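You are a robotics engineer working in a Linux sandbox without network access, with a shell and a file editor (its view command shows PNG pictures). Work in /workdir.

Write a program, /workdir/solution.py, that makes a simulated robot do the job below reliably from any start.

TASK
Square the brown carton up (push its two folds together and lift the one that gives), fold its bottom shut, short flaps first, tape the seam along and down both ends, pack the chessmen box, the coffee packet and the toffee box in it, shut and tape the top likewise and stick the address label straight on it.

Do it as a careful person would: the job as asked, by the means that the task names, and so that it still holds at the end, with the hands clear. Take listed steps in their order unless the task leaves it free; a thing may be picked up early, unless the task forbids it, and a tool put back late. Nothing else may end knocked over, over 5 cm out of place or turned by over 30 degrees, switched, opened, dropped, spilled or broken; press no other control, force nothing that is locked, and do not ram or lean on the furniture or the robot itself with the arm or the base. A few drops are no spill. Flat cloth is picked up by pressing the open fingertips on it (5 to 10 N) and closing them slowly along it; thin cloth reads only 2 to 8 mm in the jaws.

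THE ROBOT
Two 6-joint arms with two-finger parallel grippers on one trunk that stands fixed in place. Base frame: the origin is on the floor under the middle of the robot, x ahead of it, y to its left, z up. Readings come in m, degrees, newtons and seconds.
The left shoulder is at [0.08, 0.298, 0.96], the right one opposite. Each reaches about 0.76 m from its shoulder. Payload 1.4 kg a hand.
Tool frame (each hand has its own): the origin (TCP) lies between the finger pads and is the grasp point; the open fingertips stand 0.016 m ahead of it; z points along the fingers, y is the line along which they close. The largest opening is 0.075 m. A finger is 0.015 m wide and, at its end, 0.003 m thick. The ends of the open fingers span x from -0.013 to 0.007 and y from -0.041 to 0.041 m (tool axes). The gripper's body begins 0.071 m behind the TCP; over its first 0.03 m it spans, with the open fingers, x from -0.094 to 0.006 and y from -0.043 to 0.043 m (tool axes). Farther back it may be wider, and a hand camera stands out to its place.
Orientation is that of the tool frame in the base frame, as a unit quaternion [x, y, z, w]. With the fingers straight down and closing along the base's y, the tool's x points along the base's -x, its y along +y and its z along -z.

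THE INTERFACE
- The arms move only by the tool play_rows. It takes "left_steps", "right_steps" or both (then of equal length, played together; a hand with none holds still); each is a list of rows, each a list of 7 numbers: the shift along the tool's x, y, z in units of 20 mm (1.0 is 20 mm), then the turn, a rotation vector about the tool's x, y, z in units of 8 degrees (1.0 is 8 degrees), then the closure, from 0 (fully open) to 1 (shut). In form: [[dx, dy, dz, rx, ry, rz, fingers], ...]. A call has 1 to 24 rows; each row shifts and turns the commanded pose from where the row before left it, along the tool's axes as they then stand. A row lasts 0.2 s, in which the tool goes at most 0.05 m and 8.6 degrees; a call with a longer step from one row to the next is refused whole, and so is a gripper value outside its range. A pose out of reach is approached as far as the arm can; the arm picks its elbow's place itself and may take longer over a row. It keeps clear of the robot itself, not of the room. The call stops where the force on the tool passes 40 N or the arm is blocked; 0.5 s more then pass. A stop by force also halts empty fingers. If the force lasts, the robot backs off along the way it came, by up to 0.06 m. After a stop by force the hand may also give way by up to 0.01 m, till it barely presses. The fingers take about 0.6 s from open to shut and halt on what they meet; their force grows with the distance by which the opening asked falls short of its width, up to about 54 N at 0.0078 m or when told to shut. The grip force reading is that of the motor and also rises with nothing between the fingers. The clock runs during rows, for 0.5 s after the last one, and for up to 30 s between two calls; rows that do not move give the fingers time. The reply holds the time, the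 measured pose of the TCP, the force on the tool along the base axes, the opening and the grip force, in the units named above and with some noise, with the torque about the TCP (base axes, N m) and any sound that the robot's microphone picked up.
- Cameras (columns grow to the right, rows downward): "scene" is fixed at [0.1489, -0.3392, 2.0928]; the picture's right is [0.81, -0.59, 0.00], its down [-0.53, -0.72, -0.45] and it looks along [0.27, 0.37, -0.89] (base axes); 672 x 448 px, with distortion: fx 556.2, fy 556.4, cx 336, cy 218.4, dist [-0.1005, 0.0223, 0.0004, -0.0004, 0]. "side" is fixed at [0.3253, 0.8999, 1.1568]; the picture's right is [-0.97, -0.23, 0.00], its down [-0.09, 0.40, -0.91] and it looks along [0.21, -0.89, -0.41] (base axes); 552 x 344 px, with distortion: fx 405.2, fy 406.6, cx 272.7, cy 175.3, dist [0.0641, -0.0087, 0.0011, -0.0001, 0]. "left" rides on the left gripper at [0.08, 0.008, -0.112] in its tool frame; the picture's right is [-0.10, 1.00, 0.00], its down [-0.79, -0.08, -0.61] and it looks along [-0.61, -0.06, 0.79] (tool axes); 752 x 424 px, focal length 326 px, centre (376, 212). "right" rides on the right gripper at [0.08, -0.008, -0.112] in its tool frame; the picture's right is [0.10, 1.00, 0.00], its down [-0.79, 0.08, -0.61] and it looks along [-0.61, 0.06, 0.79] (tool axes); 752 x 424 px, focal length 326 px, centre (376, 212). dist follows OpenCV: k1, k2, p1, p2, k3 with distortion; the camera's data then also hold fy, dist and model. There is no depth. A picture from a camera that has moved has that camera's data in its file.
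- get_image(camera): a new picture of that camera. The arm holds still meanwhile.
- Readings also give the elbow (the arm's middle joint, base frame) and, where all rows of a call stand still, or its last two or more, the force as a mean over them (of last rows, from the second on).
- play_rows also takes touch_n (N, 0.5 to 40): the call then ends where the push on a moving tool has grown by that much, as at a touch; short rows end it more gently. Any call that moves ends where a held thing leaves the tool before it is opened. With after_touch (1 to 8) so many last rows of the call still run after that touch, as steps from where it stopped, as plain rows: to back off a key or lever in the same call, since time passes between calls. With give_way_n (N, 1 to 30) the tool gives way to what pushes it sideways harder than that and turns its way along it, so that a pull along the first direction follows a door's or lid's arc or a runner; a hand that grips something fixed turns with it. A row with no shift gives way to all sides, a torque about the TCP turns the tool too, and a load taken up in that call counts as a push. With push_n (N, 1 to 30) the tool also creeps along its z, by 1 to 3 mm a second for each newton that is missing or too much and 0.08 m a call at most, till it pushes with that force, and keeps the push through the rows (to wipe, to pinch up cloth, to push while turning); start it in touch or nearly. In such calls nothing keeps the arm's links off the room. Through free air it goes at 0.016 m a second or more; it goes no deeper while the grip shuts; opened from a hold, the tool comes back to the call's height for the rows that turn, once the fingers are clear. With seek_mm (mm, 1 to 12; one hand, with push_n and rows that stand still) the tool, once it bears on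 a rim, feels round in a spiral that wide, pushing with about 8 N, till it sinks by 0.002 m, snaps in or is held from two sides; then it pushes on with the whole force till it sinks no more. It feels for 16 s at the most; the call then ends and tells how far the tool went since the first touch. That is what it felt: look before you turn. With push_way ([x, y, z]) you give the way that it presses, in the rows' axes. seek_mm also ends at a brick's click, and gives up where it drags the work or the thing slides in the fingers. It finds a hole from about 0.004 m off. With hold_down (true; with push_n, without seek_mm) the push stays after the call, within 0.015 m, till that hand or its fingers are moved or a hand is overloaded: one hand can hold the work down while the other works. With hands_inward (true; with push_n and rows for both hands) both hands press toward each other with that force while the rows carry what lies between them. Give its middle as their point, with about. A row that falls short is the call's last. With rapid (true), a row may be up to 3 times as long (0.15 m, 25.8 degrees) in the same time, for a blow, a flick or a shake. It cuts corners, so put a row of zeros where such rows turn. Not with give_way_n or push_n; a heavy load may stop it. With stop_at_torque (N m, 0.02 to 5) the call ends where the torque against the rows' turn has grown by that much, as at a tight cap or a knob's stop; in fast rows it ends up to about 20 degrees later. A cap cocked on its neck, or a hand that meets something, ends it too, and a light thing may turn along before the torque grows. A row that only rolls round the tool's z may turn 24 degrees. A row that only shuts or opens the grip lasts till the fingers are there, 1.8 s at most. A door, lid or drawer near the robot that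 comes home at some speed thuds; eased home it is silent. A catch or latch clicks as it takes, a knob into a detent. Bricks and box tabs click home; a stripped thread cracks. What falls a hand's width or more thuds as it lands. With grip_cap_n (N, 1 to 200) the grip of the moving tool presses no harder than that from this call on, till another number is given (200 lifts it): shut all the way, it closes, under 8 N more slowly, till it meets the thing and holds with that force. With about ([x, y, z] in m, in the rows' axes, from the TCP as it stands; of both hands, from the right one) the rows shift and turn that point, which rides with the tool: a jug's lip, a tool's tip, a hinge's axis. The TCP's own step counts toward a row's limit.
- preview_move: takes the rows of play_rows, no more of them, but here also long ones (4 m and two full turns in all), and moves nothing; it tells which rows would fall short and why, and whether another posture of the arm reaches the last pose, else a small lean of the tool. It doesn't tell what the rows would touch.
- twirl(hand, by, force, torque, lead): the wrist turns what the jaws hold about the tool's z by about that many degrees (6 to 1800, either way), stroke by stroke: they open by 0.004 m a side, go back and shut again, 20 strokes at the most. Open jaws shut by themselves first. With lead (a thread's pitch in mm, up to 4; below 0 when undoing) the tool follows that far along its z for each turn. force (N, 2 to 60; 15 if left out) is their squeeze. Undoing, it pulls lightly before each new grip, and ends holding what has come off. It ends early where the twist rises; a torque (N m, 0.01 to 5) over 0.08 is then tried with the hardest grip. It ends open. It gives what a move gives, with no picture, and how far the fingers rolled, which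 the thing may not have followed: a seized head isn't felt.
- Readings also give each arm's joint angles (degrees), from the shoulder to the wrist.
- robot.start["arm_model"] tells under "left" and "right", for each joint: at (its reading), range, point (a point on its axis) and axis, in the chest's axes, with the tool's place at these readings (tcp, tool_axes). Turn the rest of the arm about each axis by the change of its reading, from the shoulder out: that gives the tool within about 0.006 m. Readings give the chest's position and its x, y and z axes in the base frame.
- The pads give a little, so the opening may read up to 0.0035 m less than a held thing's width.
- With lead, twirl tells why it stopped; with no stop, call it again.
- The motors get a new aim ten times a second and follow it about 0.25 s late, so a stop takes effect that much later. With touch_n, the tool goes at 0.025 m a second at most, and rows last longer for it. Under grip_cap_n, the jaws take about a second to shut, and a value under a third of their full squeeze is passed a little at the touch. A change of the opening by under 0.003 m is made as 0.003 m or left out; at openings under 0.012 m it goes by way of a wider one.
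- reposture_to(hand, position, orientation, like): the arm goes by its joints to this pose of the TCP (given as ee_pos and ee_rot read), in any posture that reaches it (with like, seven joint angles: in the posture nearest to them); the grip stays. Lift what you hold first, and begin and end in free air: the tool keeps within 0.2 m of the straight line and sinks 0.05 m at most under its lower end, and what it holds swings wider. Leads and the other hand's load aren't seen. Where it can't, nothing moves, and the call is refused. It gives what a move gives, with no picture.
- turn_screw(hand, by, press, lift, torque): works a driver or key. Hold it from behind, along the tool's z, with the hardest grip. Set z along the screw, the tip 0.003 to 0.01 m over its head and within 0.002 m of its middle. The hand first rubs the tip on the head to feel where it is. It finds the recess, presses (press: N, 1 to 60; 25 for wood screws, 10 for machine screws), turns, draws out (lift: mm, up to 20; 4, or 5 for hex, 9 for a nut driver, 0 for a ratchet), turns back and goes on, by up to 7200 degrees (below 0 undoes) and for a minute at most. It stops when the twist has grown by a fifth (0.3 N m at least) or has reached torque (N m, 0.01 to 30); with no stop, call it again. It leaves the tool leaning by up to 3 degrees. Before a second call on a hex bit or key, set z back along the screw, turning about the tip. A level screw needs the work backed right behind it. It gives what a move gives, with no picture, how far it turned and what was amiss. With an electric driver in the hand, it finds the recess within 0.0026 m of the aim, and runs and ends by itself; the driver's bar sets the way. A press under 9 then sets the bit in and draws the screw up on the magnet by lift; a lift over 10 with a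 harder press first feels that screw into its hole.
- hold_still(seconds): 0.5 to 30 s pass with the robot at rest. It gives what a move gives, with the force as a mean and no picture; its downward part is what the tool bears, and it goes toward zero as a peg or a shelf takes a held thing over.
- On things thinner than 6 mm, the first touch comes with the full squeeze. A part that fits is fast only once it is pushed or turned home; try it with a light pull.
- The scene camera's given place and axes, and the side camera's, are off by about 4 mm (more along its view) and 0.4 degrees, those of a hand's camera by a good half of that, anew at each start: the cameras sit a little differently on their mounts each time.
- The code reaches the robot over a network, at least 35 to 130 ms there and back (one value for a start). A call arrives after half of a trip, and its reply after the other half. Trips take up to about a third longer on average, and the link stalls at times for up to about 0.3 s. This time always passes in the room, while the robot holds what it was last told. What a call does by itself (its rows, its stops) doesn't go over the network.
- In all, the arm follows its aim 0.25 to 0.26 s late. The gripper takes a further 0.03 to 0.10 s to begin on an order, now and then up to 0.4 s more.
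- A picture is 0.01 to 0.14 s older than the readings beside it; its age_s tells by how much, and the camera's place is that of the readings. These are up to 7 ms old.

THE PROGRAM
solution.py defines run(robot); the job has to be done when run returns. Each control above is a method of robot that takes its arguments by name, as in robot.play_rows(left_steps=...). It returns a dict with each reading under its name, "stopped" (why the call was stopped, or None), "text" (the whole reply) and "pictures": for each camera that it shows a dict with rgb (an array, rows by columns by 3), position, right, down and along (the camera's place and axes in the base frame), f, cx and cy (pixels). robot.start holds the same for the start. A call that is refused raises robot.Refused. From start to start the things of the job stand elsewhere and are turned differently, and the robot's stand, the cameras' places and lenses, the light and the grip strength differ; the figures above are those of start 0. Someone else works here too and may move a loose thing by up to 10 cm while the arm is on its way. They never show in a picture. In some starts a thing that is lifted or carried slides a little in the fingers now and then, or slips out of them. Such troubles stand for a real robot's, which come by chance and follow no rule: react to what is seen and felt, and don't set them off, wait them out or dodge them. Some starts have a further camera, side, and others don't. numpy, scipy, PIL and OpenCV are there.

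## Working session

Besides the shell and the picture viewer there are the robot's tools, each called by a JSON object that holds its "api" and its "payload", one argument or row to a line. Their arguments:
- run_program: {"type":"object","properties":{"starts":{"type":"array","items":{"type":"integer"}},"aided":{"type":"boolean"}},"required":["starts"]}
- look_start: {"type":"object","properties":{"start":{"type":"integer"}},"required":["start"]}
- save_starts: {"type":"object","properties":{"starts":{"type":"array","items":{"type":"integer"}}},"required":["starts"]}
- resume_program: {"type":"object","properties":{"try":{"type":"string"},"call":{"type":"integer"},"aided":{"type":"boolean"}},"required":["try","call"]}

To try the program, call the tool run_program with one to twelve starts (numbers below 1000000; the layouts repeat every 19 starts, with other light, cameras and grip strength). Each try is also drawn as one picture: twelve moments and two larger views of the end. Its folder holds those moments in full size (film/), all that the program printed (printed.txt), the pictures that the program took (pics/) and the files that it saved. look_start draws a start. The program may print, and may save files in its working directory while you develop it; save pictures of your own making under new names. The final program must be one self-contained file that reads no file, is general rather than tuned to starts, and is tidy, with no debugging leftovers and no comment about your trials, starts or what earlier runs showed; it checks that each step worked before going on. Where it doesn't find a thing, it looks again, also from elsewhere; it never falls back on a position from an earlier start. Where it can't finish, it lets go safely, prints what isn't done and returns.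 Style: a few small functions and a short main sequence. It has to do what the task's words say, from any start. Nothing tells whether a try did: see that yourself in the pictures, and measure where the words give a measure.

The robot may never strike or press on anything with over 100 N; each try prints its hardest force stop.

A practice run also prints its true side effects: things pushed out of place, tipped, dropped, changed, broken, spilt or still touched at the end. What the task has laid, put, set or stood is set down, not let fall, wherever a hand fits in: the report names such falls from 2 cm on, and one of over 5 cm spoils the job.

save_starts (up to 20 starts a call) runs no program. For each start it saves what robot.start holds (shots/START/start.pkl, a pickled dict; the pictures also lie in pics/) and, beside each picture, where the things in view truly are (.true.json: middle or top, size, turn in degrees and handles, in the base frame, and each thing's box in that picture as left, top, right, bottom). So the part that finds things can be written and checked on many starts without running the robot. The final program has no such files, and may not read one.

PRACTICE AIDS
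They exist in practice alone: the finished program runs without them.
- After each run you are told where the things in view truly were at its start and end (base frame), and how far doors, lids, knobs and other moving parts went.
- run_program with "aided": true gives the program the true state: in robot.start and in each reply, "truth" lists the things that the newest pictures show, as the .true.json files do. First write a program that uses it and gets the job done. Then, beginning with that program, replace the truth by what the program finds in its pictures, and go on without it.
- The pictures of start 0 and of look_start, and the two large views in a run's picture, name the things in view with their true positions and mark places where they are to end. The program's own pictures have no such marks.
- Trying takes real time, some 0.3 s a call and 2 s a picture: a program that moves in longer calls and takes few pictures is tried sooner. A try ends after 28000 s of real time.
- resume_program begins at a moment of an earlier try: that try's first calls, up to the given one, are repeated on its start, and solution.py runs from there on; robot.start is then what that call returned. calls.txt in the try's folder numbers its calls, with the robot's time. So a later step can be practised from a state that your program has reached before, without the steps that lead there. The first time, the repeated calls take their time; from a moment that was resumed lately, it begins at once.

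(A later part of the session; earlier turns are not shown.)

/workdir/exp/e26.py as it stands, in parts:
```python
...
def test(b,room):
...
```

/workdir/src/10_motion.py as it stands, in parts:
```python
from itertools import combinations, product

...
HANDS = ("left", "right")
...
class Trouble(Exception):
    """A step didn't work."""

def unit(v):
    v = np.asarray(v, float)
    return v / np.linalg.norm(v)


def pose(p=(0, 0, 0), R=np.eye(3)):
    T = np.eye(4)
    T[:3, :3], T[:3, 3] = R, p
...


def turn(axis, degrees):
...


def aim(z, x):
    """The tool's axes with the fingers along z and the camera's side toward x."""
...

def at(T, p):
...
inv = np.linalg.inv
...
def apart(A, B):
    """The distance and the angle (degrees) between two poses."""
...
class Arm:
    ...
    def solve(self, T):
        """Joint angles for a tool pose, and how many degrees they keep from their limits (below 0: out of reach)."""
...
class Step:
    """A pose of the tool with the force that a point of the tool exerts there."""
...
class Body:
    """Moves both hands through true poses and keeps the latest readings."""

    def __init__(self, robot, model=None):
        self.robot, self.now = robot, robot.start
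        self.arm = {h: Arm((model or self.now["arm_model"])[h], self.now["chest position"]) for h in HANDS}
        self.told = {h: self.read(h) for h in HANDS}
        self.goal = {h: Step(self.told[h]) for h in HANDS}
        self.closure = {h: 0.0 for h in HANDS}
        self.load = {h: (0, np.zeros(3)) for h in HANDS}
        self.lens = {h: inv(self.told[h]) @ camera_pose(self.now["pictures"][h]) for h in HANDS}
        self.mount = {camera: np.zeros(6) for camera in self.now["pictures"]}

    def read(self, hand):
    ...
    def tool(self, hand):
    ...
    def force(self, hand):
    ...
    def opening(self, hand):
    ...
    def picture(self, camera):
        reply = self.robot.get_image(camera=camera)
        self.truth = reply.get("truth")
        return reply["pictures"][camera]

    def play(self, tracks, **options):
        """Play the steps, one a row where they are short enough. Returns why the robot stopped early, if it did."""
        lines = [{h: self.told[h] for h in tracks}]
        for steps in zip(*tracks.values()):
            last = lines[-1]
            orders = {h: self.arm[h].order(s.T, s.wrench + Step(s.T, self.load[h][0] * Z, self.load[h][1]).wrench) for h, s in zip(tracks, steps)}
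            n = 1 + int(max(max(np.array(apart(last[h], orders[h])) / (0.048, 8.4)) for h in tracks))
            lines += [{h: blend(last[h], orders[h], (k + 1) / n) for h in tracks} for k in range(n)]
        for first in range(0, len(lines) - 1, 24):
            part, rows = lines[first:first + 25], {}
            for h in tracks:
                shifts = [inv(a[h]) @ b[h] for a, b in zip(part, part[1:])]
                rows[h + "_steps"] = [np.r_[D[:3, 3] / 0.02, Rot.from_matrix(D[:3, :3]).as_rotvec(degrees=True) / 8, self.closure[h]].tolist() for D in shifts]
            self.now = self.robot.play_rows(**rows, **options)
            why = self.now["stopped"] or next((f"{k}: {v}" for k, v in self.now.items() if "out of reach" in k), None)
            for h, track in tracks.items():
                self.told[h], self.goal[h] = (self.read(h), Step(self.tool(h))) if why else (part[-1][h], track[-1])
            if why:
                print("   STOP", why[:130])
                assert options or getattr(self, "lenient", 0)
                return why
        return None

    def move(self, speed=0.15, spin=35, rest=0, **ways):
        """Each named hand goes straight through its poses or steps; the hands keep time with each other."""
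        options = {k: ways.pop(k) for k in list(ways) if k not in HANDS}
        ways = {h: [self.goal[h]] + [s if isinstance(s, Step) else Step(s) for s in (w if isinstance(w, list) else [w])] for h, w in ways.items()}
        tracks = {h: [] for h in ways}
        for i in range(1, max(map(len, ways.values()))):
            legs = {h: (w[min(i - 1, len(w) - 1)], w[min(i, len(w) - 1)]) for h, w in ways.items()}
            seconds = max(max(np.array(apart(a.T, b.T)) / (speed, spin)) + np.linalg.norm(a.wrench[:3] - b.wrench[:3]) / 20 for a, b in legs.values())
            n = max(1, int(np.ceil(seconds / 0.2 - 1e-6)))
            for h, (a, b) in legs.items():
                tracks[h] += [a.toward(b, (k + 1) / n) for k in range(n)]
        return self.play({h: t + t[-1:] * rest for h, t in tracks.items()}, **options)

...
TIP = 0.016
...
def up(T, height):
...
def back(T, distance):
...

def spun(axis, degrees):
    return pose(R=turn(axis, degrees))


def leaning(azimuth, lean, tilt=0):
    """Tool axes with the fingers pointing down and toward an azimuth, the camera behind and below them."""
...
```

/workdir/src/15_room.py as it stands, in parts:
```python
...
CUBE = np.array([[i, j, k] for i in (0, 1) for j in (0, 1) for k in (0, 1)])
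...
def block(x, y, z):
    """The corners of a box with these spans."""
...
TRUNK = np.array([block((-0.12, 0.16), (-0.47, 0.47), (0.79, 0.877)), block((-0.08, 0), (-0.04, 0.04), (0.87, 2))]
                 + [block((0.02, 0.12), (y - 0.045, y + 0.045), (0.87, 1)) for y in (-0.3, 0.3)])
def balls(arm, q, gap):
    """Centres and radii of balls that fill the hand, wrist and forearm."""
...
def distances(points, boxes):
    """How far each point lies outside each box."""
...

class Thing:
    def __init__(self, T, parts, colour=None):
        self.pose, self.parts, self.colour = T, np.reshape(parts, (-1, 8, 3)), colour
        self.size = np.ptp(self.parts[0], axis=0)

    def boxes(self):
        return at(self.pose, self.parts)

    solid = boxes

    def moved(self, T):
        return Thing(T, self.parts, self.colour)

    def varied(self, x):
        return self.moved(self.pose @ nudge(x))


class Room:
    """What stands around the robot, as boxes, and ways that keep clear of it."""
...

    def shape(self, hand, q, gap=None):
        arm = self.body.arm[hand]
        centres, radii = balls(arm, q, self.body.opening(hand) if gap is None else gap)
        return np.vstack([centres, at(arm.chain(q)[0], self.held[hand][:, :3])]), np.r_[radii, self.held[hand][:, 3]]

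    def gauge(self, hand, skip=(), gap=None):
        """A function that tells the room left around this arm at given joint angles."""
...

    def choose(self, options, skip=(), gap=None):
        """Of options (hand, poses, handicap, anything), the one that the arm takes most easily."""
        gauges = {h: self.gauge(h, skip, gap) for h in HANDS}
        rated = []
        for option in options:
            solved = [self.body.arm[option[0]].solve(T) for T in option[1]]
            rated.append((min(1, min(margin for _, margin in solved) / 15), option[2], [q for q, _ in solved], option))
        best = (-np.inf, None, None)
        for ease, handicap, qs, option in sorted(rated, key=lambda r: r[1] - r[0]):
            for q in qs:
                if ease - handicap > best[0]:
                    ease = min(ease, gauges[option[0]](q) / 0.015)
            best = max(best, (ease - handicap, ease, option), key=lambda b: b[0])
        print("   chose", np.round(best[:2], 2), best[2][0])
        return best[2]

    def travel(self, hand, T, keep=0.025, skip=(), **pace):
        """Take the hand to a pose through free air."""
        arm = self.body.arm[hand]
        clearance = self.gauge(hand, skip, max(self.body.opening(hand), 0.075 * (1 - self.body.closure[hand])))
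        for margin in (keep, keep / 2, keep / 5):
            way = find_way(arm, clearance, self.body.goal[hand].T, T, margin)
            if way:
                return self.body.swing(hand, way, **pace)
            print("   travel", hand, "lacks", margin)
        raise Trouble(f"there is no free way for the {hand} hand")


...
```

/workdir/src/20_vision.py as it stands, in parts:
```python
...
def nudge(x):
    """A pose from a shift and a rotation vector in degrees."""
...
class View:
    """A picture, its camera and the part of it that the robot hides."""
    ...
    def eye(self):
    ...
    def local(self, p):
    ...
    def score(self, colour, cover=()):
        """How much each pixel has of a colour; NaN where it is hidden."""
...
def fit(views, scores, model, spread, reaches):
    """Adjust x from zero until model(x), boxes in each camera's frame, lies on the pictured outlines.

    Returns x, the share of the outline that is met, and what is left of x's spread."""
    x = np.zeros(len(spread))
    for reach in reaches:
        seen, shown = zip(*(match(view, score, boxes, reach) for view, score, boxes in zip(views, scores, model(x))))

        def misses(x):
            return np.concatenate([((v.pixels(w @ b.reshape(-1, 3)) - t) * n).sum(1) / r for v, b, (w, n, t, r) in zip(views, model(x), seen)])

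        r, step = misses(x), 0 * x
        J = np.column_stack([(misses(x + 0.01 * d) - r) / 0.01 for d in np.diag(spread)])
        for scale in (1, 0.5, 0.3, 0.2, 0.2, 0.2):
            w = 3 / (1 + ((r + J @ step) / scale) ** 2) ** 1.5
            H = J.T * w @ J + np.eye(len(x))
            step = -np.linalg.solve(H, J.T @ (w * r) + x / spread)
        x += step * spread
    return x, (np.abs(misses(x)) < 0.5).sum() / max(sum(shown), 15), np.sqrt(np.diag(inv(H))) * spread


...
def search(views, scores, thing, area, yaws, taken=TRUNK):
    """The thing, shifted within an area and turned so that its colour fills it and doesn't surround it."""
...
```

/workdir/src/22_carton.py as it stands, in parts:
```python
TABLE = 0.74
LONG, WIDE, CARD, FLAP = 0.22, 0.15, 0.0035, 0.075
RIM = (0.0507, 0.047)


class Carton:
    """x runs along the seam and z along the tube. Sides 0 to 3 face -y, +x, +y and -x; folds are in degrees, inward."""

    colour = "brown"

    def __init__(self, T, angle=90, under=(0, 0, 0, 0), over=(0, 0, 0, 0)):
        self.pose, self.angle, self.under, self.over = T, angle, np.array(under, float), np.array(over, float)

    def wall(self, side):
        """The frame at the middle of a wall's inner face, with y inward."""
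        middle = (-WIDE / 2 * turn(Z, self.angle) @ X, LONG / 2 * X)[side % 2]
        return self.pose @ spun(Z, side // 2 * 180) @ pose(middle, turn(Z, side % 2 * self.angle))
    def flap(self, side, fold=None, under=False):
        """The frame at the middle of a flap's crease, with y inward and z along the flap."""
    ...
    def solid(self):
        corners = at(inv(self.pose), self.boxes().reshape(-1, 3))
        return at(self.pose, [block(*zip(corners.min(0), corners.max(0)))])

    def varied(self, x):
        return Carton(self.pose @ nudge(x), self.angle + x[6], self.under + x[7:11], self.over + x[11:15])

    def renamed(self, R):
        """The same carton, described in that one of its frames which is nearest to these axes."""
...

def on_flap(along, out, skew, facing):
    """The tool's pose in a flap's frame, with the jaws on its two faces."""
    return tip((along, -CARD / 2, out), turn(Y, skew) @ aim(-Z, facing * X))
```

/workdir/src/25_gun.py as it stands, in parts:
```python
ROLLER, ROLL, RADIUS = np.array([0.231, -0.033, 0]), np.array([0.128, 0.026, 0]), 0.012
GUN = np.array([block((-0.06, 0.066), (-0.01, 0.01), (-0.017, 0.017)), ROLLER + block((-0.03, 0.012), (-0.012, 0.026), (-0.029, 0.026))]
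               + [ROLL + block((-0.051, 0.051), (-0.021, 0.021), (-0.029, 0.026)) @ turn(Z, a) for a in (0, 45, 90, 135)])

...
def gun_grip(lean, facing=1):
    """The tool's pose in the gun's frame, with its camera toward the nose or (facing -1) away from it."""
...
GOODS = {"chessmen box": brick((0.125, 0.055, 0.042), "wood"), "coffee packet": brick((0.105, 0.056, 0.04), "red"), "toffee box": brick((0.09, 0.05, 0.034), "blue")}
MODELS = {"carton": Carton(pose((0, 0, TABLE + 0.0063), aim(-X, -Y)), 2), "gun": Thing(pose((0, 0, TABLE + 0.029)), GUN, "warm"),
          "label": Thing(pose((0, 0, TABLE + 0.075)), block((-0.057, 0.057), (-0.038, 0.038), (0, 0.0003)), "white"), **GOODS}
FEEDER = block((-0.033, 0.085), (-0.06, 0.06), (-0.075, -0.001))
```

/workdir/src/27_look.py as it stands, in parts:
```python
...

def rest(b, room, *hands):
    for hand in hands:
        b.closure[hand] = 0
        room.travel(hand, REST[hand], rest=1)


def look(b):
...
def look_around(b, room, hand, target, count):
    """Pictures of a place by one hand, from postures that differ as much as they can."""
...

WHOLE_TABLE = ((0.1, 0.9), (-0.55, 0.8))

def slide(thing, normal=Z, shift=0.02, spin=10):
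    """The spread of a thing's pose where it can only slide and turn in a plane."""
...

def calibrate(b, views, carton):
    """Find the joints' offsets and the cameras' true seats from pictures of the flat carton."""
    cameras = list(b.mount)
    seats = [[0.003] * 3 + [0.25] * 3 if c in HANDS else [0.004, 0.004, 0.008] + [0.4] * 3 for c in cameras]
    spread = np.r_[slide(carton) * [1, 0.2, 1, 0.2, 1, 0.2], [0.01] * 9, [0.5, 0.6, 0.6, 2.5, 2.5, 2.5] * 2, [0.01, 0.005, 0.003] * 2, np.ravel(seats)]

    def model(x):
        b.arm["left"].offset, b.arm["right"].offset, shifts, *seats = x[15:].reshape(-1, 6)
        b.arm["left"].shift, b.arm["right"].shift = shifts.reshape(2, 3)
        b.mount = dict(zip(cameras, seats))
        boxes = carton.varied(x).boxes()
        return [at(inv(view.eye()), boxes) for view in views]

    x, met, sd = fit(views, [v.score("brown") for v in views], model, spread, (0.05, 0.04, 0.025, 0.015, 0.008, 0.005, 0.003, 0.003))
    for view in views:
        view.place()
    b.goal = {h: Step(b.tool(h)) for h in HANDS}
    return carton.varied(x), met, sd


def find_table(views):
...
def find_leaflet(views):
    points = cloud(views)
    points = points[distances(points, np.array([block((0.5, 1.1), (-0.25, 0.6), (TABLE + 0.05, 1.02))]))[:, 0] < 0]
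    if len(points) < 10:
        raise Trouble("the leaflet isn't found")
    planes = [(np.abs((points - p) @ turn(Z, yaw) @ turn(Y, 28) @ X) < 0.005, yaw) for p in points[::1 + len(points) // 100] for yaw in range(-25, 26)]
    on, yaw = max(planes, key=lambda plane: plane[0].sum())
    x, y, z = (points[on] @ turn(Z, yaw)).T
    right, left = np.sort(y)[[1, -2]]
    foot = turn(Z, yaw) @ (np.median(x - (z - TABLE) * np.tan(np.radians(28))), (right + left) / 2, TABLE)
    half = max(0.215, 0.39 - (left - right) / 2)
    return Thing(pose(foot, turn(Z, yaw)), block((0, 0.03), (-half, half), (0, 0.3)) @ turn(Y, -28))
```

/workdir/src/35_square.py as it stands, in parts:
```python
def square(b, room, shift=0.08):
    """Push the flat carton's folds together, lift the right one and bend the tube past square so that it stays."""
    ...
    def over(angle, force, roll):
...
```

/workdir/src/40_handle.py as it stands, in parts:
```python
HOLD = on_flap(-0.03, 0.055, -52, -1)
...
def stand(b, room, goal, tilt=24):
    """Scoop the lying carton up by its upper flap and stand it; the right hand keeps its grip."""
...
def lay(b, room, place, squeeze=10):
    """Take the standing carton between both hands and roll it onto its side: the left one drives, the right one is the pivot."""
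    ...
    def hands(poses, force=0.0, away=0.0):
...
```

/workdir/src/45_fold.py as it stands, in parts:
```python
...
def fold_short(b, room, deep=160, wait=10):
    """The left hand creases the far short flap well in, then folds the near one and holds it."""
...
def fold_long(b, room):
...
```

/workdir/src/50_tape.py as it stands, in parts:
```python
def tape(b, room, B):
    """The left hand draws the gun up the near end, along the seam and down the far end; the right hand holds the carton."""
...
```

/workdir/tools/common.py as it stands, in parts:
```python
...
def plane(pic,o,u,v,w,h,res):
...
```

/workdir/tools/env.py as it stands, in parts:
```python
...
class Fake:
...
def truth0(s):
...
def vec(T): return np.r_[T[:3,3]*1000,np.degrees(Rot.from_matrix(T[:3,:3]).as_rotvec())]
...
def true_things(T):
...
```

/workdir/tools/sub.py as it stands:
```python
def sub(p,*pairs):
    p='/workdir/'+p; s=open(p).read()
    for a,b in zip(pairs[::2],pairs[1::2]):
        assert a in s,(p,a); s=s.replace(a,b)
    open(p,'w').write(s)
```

```bash
cd /workdir && cat >> tools/env.py <<'E'
def world(s):
    b=Body(Fake(s)); C=pickle.load(open('/workdir/v/cal68.pkl','rb'))[s]; room=Room(b)
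    for h in HANDS: b.arm[h].offset,b.arm[h].shift=C[0][h]
    W=pickle.load(open('/workdir/v/worlds.pkl','rb'))[s]
    room.things={n:Carton(P,2) if n=='carton' else MODELS[n].moved(P) if n in MODELS else Thing(P,p) for n,(P,p) in W.items()}
    room.things['chessmen box']=true_things(truth0(s))['chessmen box']
    room.things['feeder']=Thing(room.things['label'].pose,FEEDER)
    return b,room
E
cat > tools/f1.py <<'E'
exec(open('/workdir/tools/p1.py').read())
def trace(fn,c):
    out=[]; room.things['carton']=c
    def play(tr,**o):
        for h,t in tr.items():
            for s in t:
                if not any(o[0]==h and apart(o[1],s.T)[0]<0.012 and apart(o[1],s.T)[1]<6 for o in out[-30:]): out.append((h,s.T,0.075*(1-b.closure[h])))
            b.goal[h]=t[-1]
    b.play=play; room.travel=lambda h,T,**k:play({h:[Step(T)]})
    import io,contextlib
    with contextlib.redirect_stdout(io.StringIO()): fn()
    return out
W0=pose((0.4,0.13,0)); TR={}
P=lambda z:pose((0.4,0.13,z),turn(Z,48))
TR['square']=trace(lambda:square(b,room),MODELS['carton'].moved(W0@MODELS['carton'].pose))
for k,z in (('legs',0.8657),('low',0.793)):
    b.goal['right']=Step(Carton(P(z)).flap(0,0)@HOLD); b.closure['right']=1
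    TR['fold '+k]=trace(lambda:(fold_short(b,room),fold_long(b,room)),Carton(P(z))); b.closure['left']=0.7
    TR['tape '+k]=trace(lambda:tape(b,room,gun_grip(10)),Carton(P(z)))
TR['lay']=trace(lambda:lay(b,room,pose((0.44,0.11,TABLE),turn(Z,103))),Carton(P(0.8657),90,[0]*4,[90]*4))
lying=room.things['carton'].renamed(aim(-X,-Y))
TR['stand2']=trace(lambda:stand(b,room,P(0.7945)),lying)
TR['stand']=trace(lambda:stand(b,room,P(0.8657)),Carton(pose((0.4,0.1,TABLE+0.0785),aim(-X,-Y))))
pickle.dump(TR,open('/workdir/v/traces.pkl','wb'))
for k,tr in TR.items():
    print(k,len(tr))
    for y in (0.08,0.14,0.2,0.26):
        print('  y',y,*['%3d/%3d'%tuple(min([b.arm[h].solve(pose((x,y,0))@inv(W0)@T)[1] for hh,T,g in tr if hh==h]+[99]) for h in HANDS) for x in (0.34,0.37,0.4,0.43,0.46,0.49,0.52)])
    A=[(balls(b.arm[h],b.arm[h].solve(T)[0],g)) for h,T,g in tr]; C=np.vstack([a[0] for a in A])-W0[:3,3]; r=np.concatenate([a[1] for a in A])
    for zz in (0.795,0.825):
        m=C[:,2]-r<zz
        if m.any(): print('  below',zz,(C[m,:2]-r[m,None]).min(0).round(3),(C[m,:2]+r[m,None]).max(0).round(3),end='')
    print('  leaflet',(C[:,0]+r*1.13-(C[:,2]-TABLE)*0.53).max().round(3),'slab',(distances(C+W0[:3,3],TRUNK).min(1)-r).min().round(3))
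for s in (0,1,2,3,4,5,7,8,11,13,14,16):
    _,rm=world(s); t=rm.things; F=t['feeder'].boxes()[0]; print(s,'edge',t['table'].parts[0,0,0].round(2),t['table'].parts[0,7,1].round(2),'leaf',t['leaflet'].pose[0,3].round(2),'feeder',F[:,0].min().round(2),F[:,0].max().round(2),F[:,1].max().round(2),'carton',t['carton'].pose[:2,3].round(2),'gun',t['gun'].pose[:2,3].round(2),vec(t['gun'].pose)[5].round())
E
python3 tools/f1.py
```

```text
square 54
  y 0.08  20/ 45  17/ 42  14/ 37  10/ 32   4/ 23 -10/ -5 -32/-37
  y 0.14  12/ 45   9/ 40   5/ 35   0/ 22 -17/ -4 -33/-34 -65/-66
  y 0.2   2/ 26  -2/ 15  -9/  1 -20/-13 -43/-41 -73/-71 -105/-103
  y 0.26 -13/-36 -23/-48 -36/-61 -62/-77 -90/-94 -121/-116 -153/-148
  below 0.795 [-0.009 -0.243] [0.097 0.281]  below 0.825 [-0.009 -0.256] [0.097 0.291]  leaflet 0.075 slab 0.091
fold legs 99
  y 0.08  12/ 38  11/ 40  10/ 42   7/ 41   3/ 18  -7/-11 -36/-44
  y 0.14  15/ 38  15/ 41  14/ 40  12/ 14   9/-12  -2/-43 -34/-75
  y 0.2  12/ 36  13/ 23  14/  0  14/-25  13/-53  -8/-82 -40/-114
  y 0.26   2/ -3   4/-24   6/-48   6/-74   6/-101 -22/-131 -53/-163
  leaflet 0.001 slab 0.012
tape legs 59
  y 0.08  27/ 26  28/ 17  29/ -4  30/-38  30/-74  31/-112  20/-152
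  y 0.14  19/ 34  20/ 18  22/-13  23/-46  24/-82  25/-120   3/-160
  y 0.2  12/ 30  14/  1  16/-30  17/-64  18/-99   5/-137 -22/-177
  y 0.26   8/-12   9/-34  11/-58  12/-90  -7/-125 -31/-163 -59/-203
  leaflet 0.058 slab 0.084
fold low 99
  y 0.08  17/ 32  18/ 35  21/ 38  25/ 41  22/ 39  18/  9  -3/-23
  y 0.14  12/ 38  14/ 41  16/ 45  20/ 34  25/  7  24/-22  -1/-54
  y 0.2   9/ 36  13/ 39  16/ 19  19/ -5  24/-33  24/-63  -6/-94
  y 0.26   9/ 15  13/ -6  18/-29  23/-54  22/-82  11/-111 -20/-143
  below 0.795 [0.05  0.051] [0.066 0.065]  below 0.825 [0.028 0.031] [0.073 0.078]  leaflet 0.039 slab 0.012
tape low 59
  y 0.08  20/ 35  22/ 33  25/ 22  29/-10  30/-46  31/-84  32/-124
  y 0.14  11/ 37  13/ 36  16/ 14  19/-19  24/-55  25/-93  26/-133
  y 0.2   4/ 40   6/ 27   9/ -3  12/-37  16/-72  20/-110   3/-150
  y 0.26   3/  9   3/-12   5/-35   8/-64  12/-99  -3/-136 -31/-176
  leaflet 0.102 slab 0.017
lay 44
  y 0.08  21/ 14  19/ 18  14/ 23   8/ 28   0/ 29 -15/ 28 -49/ 14
  y 0.14  17/ 25  13/ 28   9/ 32   3/ 37  -5/ 40 -19/ 38 -54/  7
  y 0.2   7/ 37   7/ 40   3/ 44  -3/ 44 -15/ 43 -31/ 22 -67/ -9
  y 0.26  -8/ 51  -3/ 50  -4/ 48 -12/ 47 -25/ 24 -52/ -4 -87/-35
  below 0.825 [-0.04   0.235] [0.019 0.296]  leaflet 0.068 slab -0.009
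stand2 24
  y 0.08  99/ -7  99/ -2  99/  2  99/  8  99/ 14  99/ 21  99/ 27
  y 0.14  99/  2  99/  6  99/ 11  99/ 16  99/ 21  99/ 27  99/ 32
  y 0.2  99/ 15  99/ 18  99/ 21  99/ 26  99/ 28  99/ 31  99/ 32
  y 0.26  99/ 26  99/ 27  99/ 28  99/ 30  99/ 32  99/ 12  99/-10
  leaflet -0.049 slab 0.024
stand 23
  y 0.08  99/ -4  99/ -4  99/ -2  99/  0  99/  4  99/  8  99/ 13
  y 0.14  99/  8  99/  8  99/ 10  99/ 12  99/ 15  99/ 19  99/ 23
  y 0.2  99/ 22  99/ 22  99/ 23  99/ 25  99/ 26  99/ 25  99/  1
  y 0.26  99/ 33  99/ 32  99/ 32  99/ 24  99/  4  99/-17  99/-40
  leaflet -0.088 slab 0.022
0 edge 0.28 0.82 leaf 0.77 feeder 0.39 0.52 -0.02 carton [0.47 0.23] gun [0.41 0.52] 9.0
1 edge 0.19 0.71 leaf 0.64 feeder 0.32 0.46 -0.24 carton [0.37 0.11] gun [0.3  0.44] 9.0
2 edge 0.24 0.72 leaf 0.67 feeder 0.27 0.39 -0.1 carton [0.4  0.12] gun [0.39 0.42] -2.0
3 edge 0.2 0.76 leaf 0.66 feeder 0.33 0.45 -0.21 carton [0.44 0.16] gun [0.33 0.45] 17.0
4 edge 0.14 0.76 leaf 0.62 feeder 0.22 0.34 -0.14 carton [0.33 0.17] gun [0.32 0.46] 11.0
5 edge 0.14 0.77 leaf 0.56 feeder 0.27 0.41 -0.02 carton [0.3  0.22] gun [0.28 0.5 ] 5.0
7 edge 0.14 0.76 leaf 0.6 feeder 0.22 0.35 -0.13 carton [0.37 0.11] gun [0.33 0.46] 28.0
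8 edge 0.29 0.77 leaf 0.75 feeder 0.4 0.53 -0.06 carton [0.52 0.16] gun [0.39 0.45] 8.0
11 edge 0.34 0.82 leaf 0.82 feeder 0.42 0.54 -0.09 carton [0.52 0.21] gun [0.52 0.51] 10.0
13 edge 0.14 0.86 leaf 0.63 feeder 0.21 0.35 -0.02 carton [0.44 0.21] gun [0.36 0.56] 2.0
14 edge 0.14 0.72 leaf 0.61 feeder 0.2 0.32 -0.11 carton [0.34 0.12] gun [0.28 0.42] 10.0
16 edge 0.24 0.72 leaf 0.71 feeder 0.32 0.44 -0.2 carton [0.42 0.11] gun [0.42 0.41] 10.0
```

```bash
cd /workdir && python3 - <<'E'
import sys; sys.path.insert(0,'tools')
from sub import sub
sub('src/10_motion.py','''def __init__(self, robot, model=None):''','''def __init__(self, robot):''','(model or self.now["arm_model"])[h]','self.now["arm_model"][h]',
'''        reply = self.robot.get_image(camera=camera)
        self.truth = reply.get("truth")
        return reply["pictures"][camera]''','''        return self.robot.get_image(camera=camera)["pictures"][camera]''',
''' Returns why the robot stopped early, if it did.''','',
'''                print("   STOP", why[:130])
                assert options or getattr(self, "lenient", 0)
                return why
        return None
''','''                raise Trouble(why)
''','''            why = self.now''','''            self.heard += str(self.now.get("heard", ""))
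            why = self.now''','self.robot, self.now = robot, robot.start','self.robot, self.now, self.heard = robot, robot.start, ""','return self.play(','self.play(',
'''        options = {k: ways.pop(k) for k in list(ways) if k not in HANDS}
''','','for h, t in tracks.items()}, **options)','for h, t in tracks.items()})')
s=open('src/15_room.py').read()
i=s.index('class Thing:'); j=s.index('    def shape(')
s=s[:i]+'''LATTICE = np.prod(1 - np.abs(np.array(list(product(np.linspace(0, 1, 5), repeat=3)))[:, None] - CUBE), axis=2)


class Thing:
    """Boxes in a frame of their own; the first so many of them show in its colour."""

    def __init__(self, T, parts, colour=None, coloured=None):
        self.pose, self.parts, self.colour, self.coloured = T, np.reshape(parts, (-1, 8, 3)), colour, coloured
        self.size = np.ptp(self.parts[0], axis=0)

    def boxes(self):
        return at(self.pose, self.parts)

    solid = boxes

    def moved(self, T):
        return Thing(T, self.parts, self.colour, self.coloured)

    def varied(self, x):
        return self.moved(self.pose @ nudge(x))

    def spread(self, normal=Z):
        """How far the thing may be from its known pose when it slides and turns in a plane."""
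        across = np.abs(normal @ self.pose[:3, :3]).round()
        return np.r_[0.001 + 0.015 * (1 - across), 0.3 + 8 * across]


class Room:
    """What stands around the robot, the places planned for the work, and ways that keep clear."""

    def __init__(self, body):
        self.body, self.things, self.places, self.held = body, {}, {}, {h: np.zeros((0, 4)) for h in HANDS}

    def besides(self, **things):
        """This room with some things added or replaced, for planning."""
        room = Room(self.body)
        room.things = {**self.things, **things}
        return room

    def spare(self, thing, skip=(), overhang=0.0):
        """The room that a thing would have on the table."""
        points = (LATTICE @ thing.solid()).reshape(-1, 3)
        low, high = self.things["table"].parts[0, [0, 7], :2]
        others = np.concatenate([t.solid() for name, t in self.things.items() if name not in (*skip, "table")])
        return min(distances(points, others).min(), np.minimum(points[:, :2] - low, high - points[:, :2]).min() + overhang)

'''+s[j:]
i=s.index('    def choose('); j=s.index('    def travel(')
s=s[:i]+'''    def choose(self, options, skip=(), gap=None, least=0.15):
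        """Of options (poses by hand, handicap, result), the result of the one that the arms take most easily, or None."""
        gauges = {h: self.gauge(h, (*skip, *HANDS), gap) for h in HANDS}
        best, chosen = -np.inf, None
        for ways, handicap, result in sorted(options, key=lambda option: option[1]):
            ease, needed, postures = 1, max(least, best + handicap), []
            for hand, T in ((h, T) for h, poses in ways.items() for T in poses if ease > needed):
                q, margin = self.body.arm[hand].solve(T)
                ease = min(ease, margin / 15, (80 - abs(q[4] - 90)) / 15)
                postures.append((hand, q))
            for hand, q in postures:
                ease = min(ease, gauges[hand](q) / 0.015) if ease > needed else ease
            if ease > needed:
                best, chosen = ease - handicap, result
                self.ease = (round(float(ease), 2), round(float(handicap), 2))  # dbg
        return chosen

'''+s[j:]
s=s.replace('''"lacks", margin)''','''"lacks", margin)  # dbg''')
open('src/15_room.py','w').write(s)
sub('src/22_carton.py','    colour = "brown"','    colour, coloured = "brown", None','''        return Carton(self.pose @ nudge(x), self.angle + x[6], self.under + x[7:11], self.over + x[11:15])
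''','''        rise = abs(self.pose[2, 1]) * WIDE / 2 * np.diff(np.sin(np.radians([self.angle, self.angle + x[6]])))
        return Carton(up(self.pose @ nudge(x), rise), self.angle + x[6], self.under + x[7:11], self.over + x[11:15])

    def spread(self, normal=Z):
        folds = np.r_[self.under, self.over]
        return np.r_[Thing.spread(self, normal), 0.3 + 8 * (folds[::2].max() < 80), 1 + 8 * (folds > 15)]

    def __repr__(self):  # dbg
        return f"{self.pose[:3, 3].round(3)} yaw={heading(self.pose):.1f} z={self.pose[:3, 2].round(2)} a={self.angle:.0f} un={self.under.round().astype(int)} ov={self.over.round().astype(int)}"  # dbg
''','''        corners = at(inv(self.pose), self.boxes().reshape(-1, 3))
        return at(self.pose, [block(*zip(corners.min(0), corners.max(0)))])''','''        corners = at(inv(self.pose), self.boxes().reshape(-1, 3))
        return at(self.pose, [block(*zip(corners.min(0), corners.max(0)))])''',
'''    def boxes(self):
        boxes = []
        for side in range(4):
            half, rim = (LONG, WIDE)[side % 2] / 2, RIM[side % 2]
            boxes.append(at(self.wall(side), block((-half, half), (-CARD, 0), (-rim, rim))))
            boxes += [at(self.flap(side, under=under), block((0.003 - half, half - 0.003), (-CARD, 0), (0, FLAP))) for under in (True, False)]
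        return np.array(boxes)
''','''    def boxes(self):
        return at(self.pose, panels(self.angle, tuple(self.under), tuple(self.over)))
''','def on_flap(','''@lru_cache
def panels(angle, under, over):
    """The walls and flaps as boxes in the carton's frame."""
    carton, boxes = Carton(np.eye(4), angle, under, over), []
    for side in range(4):
        half, rim = (LONG, WIDE)[side % 2] / 2, RIM[side % 2]
        boxes.append(at(carton.wall(side), block((-half, half), (-CARD, 0), (-rim, rim))))
        boxes += [at(carton.flap(side, under=end), block((0.003 - half, half - 0.003), (-CARD, 0), (0, FLAP))) for end in (True, False)]
    return np.array(boxes)


def on_flap(''','RIM = (0.0507, 0.047)\n','RIM = (0.0507, 0.047)\nTOP, SHUT = RIM[0] + CARD, (90, 90, 90, 90)\n')
sub('src/10_motion.py','from itertools','from functools import lru_cache, partial\nfrom itertools','def spun(','''def heading(T):
    return np.degrees(np.arctan2(T[1, 0], T[0, 0]))


def spun(''')
sub('src/25_gun.py','''GUN = np.array([block((-0.06, 0.066), (-0.01, 0.01), (-0.017, 0.017)), ROLLER + block((-0.03, 0.012), (-0.012, 0.026), (-0.029, 0.026))]
               + [ROLL + block((-0.051, 0.051), (-0.021, 0.021), (-0.029, 0.026)) @ turn(Z, a) for a in (0, 45, 90, 135)])''','''GUN = [block((-0.06, 0.066), (-0.011, 0.011), (-0.017, 0.017)),
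       *(ROLL + block((-0.051, 0.051), (-0.021, 0.021), (-0.029, 0.026)) @ turn(Z, a) for a in (0, 45, 90, 135)),
       ROLLER + block((-0.06, 0.012), (-0.012, 0.026), (-0.029, 0.026))]''','GUN, "warm")','GUN, "warm", 5)')
s=open('src/27_look.py').read()
i=s.index('REST ='); j=s.index('def rest(')
s=s[:i]+'''def viewpoint(target, azimuth, slant, distance, roll=0):
    """The tool's pose from which its camera sees the target beyond the fingertips."""
    return back(pose(target, leaning(azimuth, slant) @ turn(Z, roll)), distance) @ inv(pose((0.08, 0, -0.112), aim((-0.36, 0, 0.93), X)))


REST = {"left": viewpoint((0.44, 0.15, 0.8), -65, 52, 0.52), "right": viewpoint((0.44, 0.15, 0.8), 72, 58, 0.64)}


'''+s[j:]
i=s.index('WHOLE_TABLE'); j=s.index('def calibrate')
s=s[:i]+s[j:]
s=s.replace('slide(carton) * [1, 0.2, 1, 0.2, 1, 0.2], [0.01] * 9','carton.spread() * np.r_[1, 0.2, 1, 0.2, 1, 0.2, [0.001] * 9]').replace('x, met, sd = fit(','x, met = fit(').replace('''    return carton.varied(x), met, sd
''','''    print("calibrated", round(met, 2), *(np.round(a.offset, 1) for a in b.arm.values()), *(np.round(a.shift * 1000) for a in b.arm.values()))  # dbg
    require(met > 0.55, "the flat carton isn't found")
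    return carton.varied(x)
''').replace('''    if len(points) < 10:
        raise Trouble("the leaflet isn't found")
''','''    require(len(points) > 10, "the leaflet isn't found")
''')
s+='''

def refine(views, scores, thing, spread):
    """The share of a thing's outline that is met once it is fitted to the pictures, and the fitted thing."""
    def model(x):
        boxes = thing.varied(x).boxes()[:thing.coloured]
        return [view.local(boxes) for view in views]

    x, met = fit(views, scores, model, spread, (0.02, 0.012, 0.006, 0.004))
    return met, thing.varied(x)


def locate(room, name, views, guesses, roam=0.14):
    """Bring a thing's pose up to date if these pictures show it within so far of one of the guesses."""
    others = [thing for other, thing in room.things.items() if other not in (name, "table", "leaflet") and (name, other) != ("label", "feeder")]
    middle = guesses[0].pose[:3, 3]
    scores = [v.score(guesses[0].colour, [box for t in others if v.local(t.pose[:3, 3])[2] < v.local(middle)[2] or {t.colour, guesses[0].colour} == {"brown", "wood"} for box in t.boxes()]) for v in views]
    low, high = room.things["table"].parts[0, [0, 7], :2]
    area = np.c_[np.maximum(middle[:2] - roam, low + 0.04), np.minimum(middle[:2] + roam, high - 0.04)]
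    taken = [box for thing in (*others, room.things["leaflet"]) for box in thing.solid()]
    found = [refine(views, scores, guess, guess.spread()) for guess in guesses]
    for guess in guesses * 2:
        if max(met for met, _ in found) < 0.65:
            guess = search(views, scores, guess, area, range(-90, 90, 9) if name in GOODS else range(-54, 55, 6), np.array(taken))
            found.append(refine(views, scores, guess, guess.spread()))
            taken.append(guess.pose[:3, 3] + (CUBE - 0.5) * (0.03, 0.03, 0.3) * (len(guesses) == 1) + 1e-4 * CUBE)
    met, thing = max(found, key=lambda f: f[0])
    report(room, name, thing, met, len(found))  # dbg
    if met > 0.33:
        room.things[name] = thing
    return met > 0.33


def find(b, room, name, *guesses):
    """Look for a thing where it was or may be now; failing that, look for it from elsewhere with the free hands."""
    guesses, views = list(guesses) or [room.things[name]], look(b)
    if not locate(room, name, views, guesses):
        for hand in HANDS:
            if b.closure[hand] < 1 and not b.goal[hand].wrench.any():
                views += look_around(b, room, hand, guesses[0].pose[:3, 3], 2)
                rest(b, room, hand)
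        require(locate(room, name, views + look(b), guesses, roam=1), f"the {name} isn't found")
    return room.things[name]


def survey(b, room):
    """Calibrate the arms and find everything on the table."""
    room.things = {"unseen": Thing(np.eye(4), [block((0.1, 1), (-0.7, 0.9), (0.5, 0.82)), block((0.57, 1), (-0.2, 0.55), (0.5, 1.02))])}
    rest(b, room, *sorted(HANDS, key=lambda h: -b.tool(h)[2, 3]))
    views = look(b)
    carton = search(views, [v.score("brown") for v in views], MODELS["carton"], ((0.15, 0.75), (-0.4, 0.6)), range(-60, 61, 6))
    for hand in HANDS:
        views += look_around(b, room, hand, carton.pose[:3, 3], 7) + [View(b, "scene")]
        rest(b, room, hand)
    carton = calibrate(b, views, carton)
    room.things = dict(carton=carton, table=find_table(views), leaflet=find_leaflet(views))
    for name in ("gun", "label", *GOODS):
        guess = MODELS[name].moved(pose(carton.pose[:3, 3] * (1, 1, 0)) @ MODELS[name].pose)
        if not locate(room, name, views, [guess], roam=1):
            find(b, room, name, guess)
        if name == "label":
            room.things["feeder"] = Thing(room.things[name].pose, FEEDER)
'''
open('src/27_look.py','w').write(s)
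sub('src/20_vision.py',"Returns x, the share of the outline that is met, and what is left of x's spread.","Returns x and the share of the outline that is met.",", 15), np.sqrt(np.diag(inv(H))) * spread",", 15)")
sub('src/10_motion.py','def unit(','''def require(condition, otherwise):
    if not condition:
        raise Trouble(otherwise)
    return condition


def unit(''')
E
cat > src/90_debug.py <<'E'


import pickle
import time
import traceback

np.set_printoptions(precision=4, suppress=True, linewidth=200)


def true_carton(T, last=None):
    """pose (z toward the true bottom), angle, folds of (true top, true bottom)."""
    sides = ("front", "right", "back", "left")
    angle = next((T[f"brown carton {s} wall"]["now"] for s in ("left", "right") if f"brown carton {s} wall" in T), 90)
    folds = [[T.get(f"brown carton {s} {e} flap", {}).get("now", last[2][k][i] if last else 0) for i, s in enumerate(sides)] for k, e in enumerate(("top", "bottom"))]
    M = Carton(np.eye(4), angle, *folds).boxes().mean(1)
    names = [n for s in sides for n in ("brown carton" if s == "front" else f"brown carton {s} wall", f"brown carton {s} top flap", f"brown carton {s} bottom flap")]
    A, B = np.array([(m, T[n]["centre"]) for m, n in zip(M, names) if n in T]).transpose(1, 0, 2)
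    R = Rot.align_vectors(B - B.mean(0), A - A.mean(0))[0].as_matrix()
    return pose(B.mean(0) - R @ A.mean(0), R), angle, folds


def truly(b, name, like=None):
    T = {t["name"]: t for t in getattr(b.robot, "truth", None) or []}
    if name == "carton" and sum("carton" in n for n in T) > 3:
        b.last = P, a, f = true_carton(T, getattr(b, "last", None))
        return Carton(P, a, *f).renamed(like.pose[:3, :3] if like else turn(Z, 50))
    t = T.get(dict(gun="red tape gun", label="address label").get(name, name))
    if t:
        thing = MODELS[name].moved(pose(t["centre"], turn(Z, t["yaw"] + 90 * (name == "label"))) @ pose((-0.093, -0.017, 0) if name == "gun" else (0, 0, 0)))
        thing.tilt = t.get("tilt")
        return thing


def report(room, name, thing, met, tries):
    b = room.body
    t = truly(b, name, thing)
    e = ""
    if t:
        e = f"err={((thing.pose - t.pose)[:3, 3] * 1000).round().astype(int)} {(heading(thing.pose) - heading(t.pose) + 90) % 180 - 90:.1f}" + (f" a{thing.angle - t.angle:.0f}" if name == "carton" else f" tilt {t.tilt}" * bool(t.tilt))
    print(f"  see #{getattr(b.robot, 'n', 0)} {name[:6]} met={met:.2f}/{tries}", thing if name == "carton" else f"{thing.pose[:3, 3].round(3)} yaw={heading(thing.pose):.0f}", e)


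def check(b, room, tag):
    if hasattr(b, "dry"):
        return b.dry(tag)
    for c in globals().get("CAMS", ()):
        b.picture(c)
    lag = lambda h: np.round((at(b.tool(h), TIP * Z) - at(b.goal[h].T, TIP * Z)) * 1000).astype(int)
    print(f" {tag} #{b.robot.n}", truly(b, "carton", room.things.get("carton")) or "", *[f"| {h[0]} {lag(h)} {apart(b.tool(h), b.goal[h].T)[1]:.0f}d F={b.force(h).round().astype(int)} o={b.opening(h) * 1000:.1f}" for h in HANDS if apart(b.goal[h].T, REST[h])[0] > 0.02], b.now.get("heard", "")[:30])


class Logged:
    """Counts and records the calls."""

    def __init__(self, robot, first=0):
        self.robot, self.start, self.Refused, self.n, self.log, self.truth = robot, robot.start, robot.Refused, first, [], None

    def __getattr__(self, name):
        def call(**k):
            r = getattr(self.robot, name)(**k)
            self.n += 1
            self.truth = (self.truth or []) * (name == "get_image") + (r.get("truth") or [])
            self.log.append(dict(n=self.n, name=name, args={a: v for a, v in k.items() if "steps" not in a}, **{a: v for a, v in r.items() if a not in ("pictures", "text")}))
            return r
        return call


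def plain(v):
    if isinstance(v, (Thing, Carton, Step, Arm)):
        return ("object", type(v).__name__, plain(vars(v)))
    return {k: plain(x) for k, x in v.items()} if isinstance(v, dict) else v


def revive(v):
    if isinstance(v, tuple) and len(v) == 3 and isinstance(v[0], str) and v[0] == "object":
        o = object.__new__(globals()[v[1]])
        vars(o).update(revive(v[2]))
        return o
    return {k: revive(x) for k, x in v.items()} if isinstance(v, dict) else v


def mark(b, room, k, text):
    print(f"== {k} {text} #{getattr(b.robot, 'n', 0)} t={b.now['time']:.0f} cpu={time.process_time():.0f}")
    if not hasattr(b, "dry"):
        pickle.dump(plain(dict(k=k, n=b.robot.n, body={a: v for a, v in vars(b).items() if a not in ("robot", "now")}, room={a: v for a, v in vars(room).items() if a != "body"})), open(f"state{k}.pkl", "wb"))


final_run = run


def run(robot):
    state = revive(pickle.loads(STATE)) if "STATE" in globals() else None
    robot = Logged(robot, state["n"] if state else 0)
    if state:
        b = object.__new__(Body)
        vars(b).update(state["body"], robot=robot, now=robot.start)
    else:
        b = Body(robot)
    room = Room(b)
    vars(room).update(state["room"] if state else {})
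    try:
        if "test" in globals():
            test(b, room)
        else:
            work(b, room, STEPS[state["k"] if state else 0:globals().get("LAST", 99) + 1])
    except Exception:
        print("".join(l[:150] + "\n" for l in traceback.format_exc().split("\n") if "~~" not in l and "^^" not in l))
    pickle.dump(robot.log, open("log.pkl", "wb"))
    print(" " * 3000)
E
rm src/91_model.py
```

```text
(no output)
```

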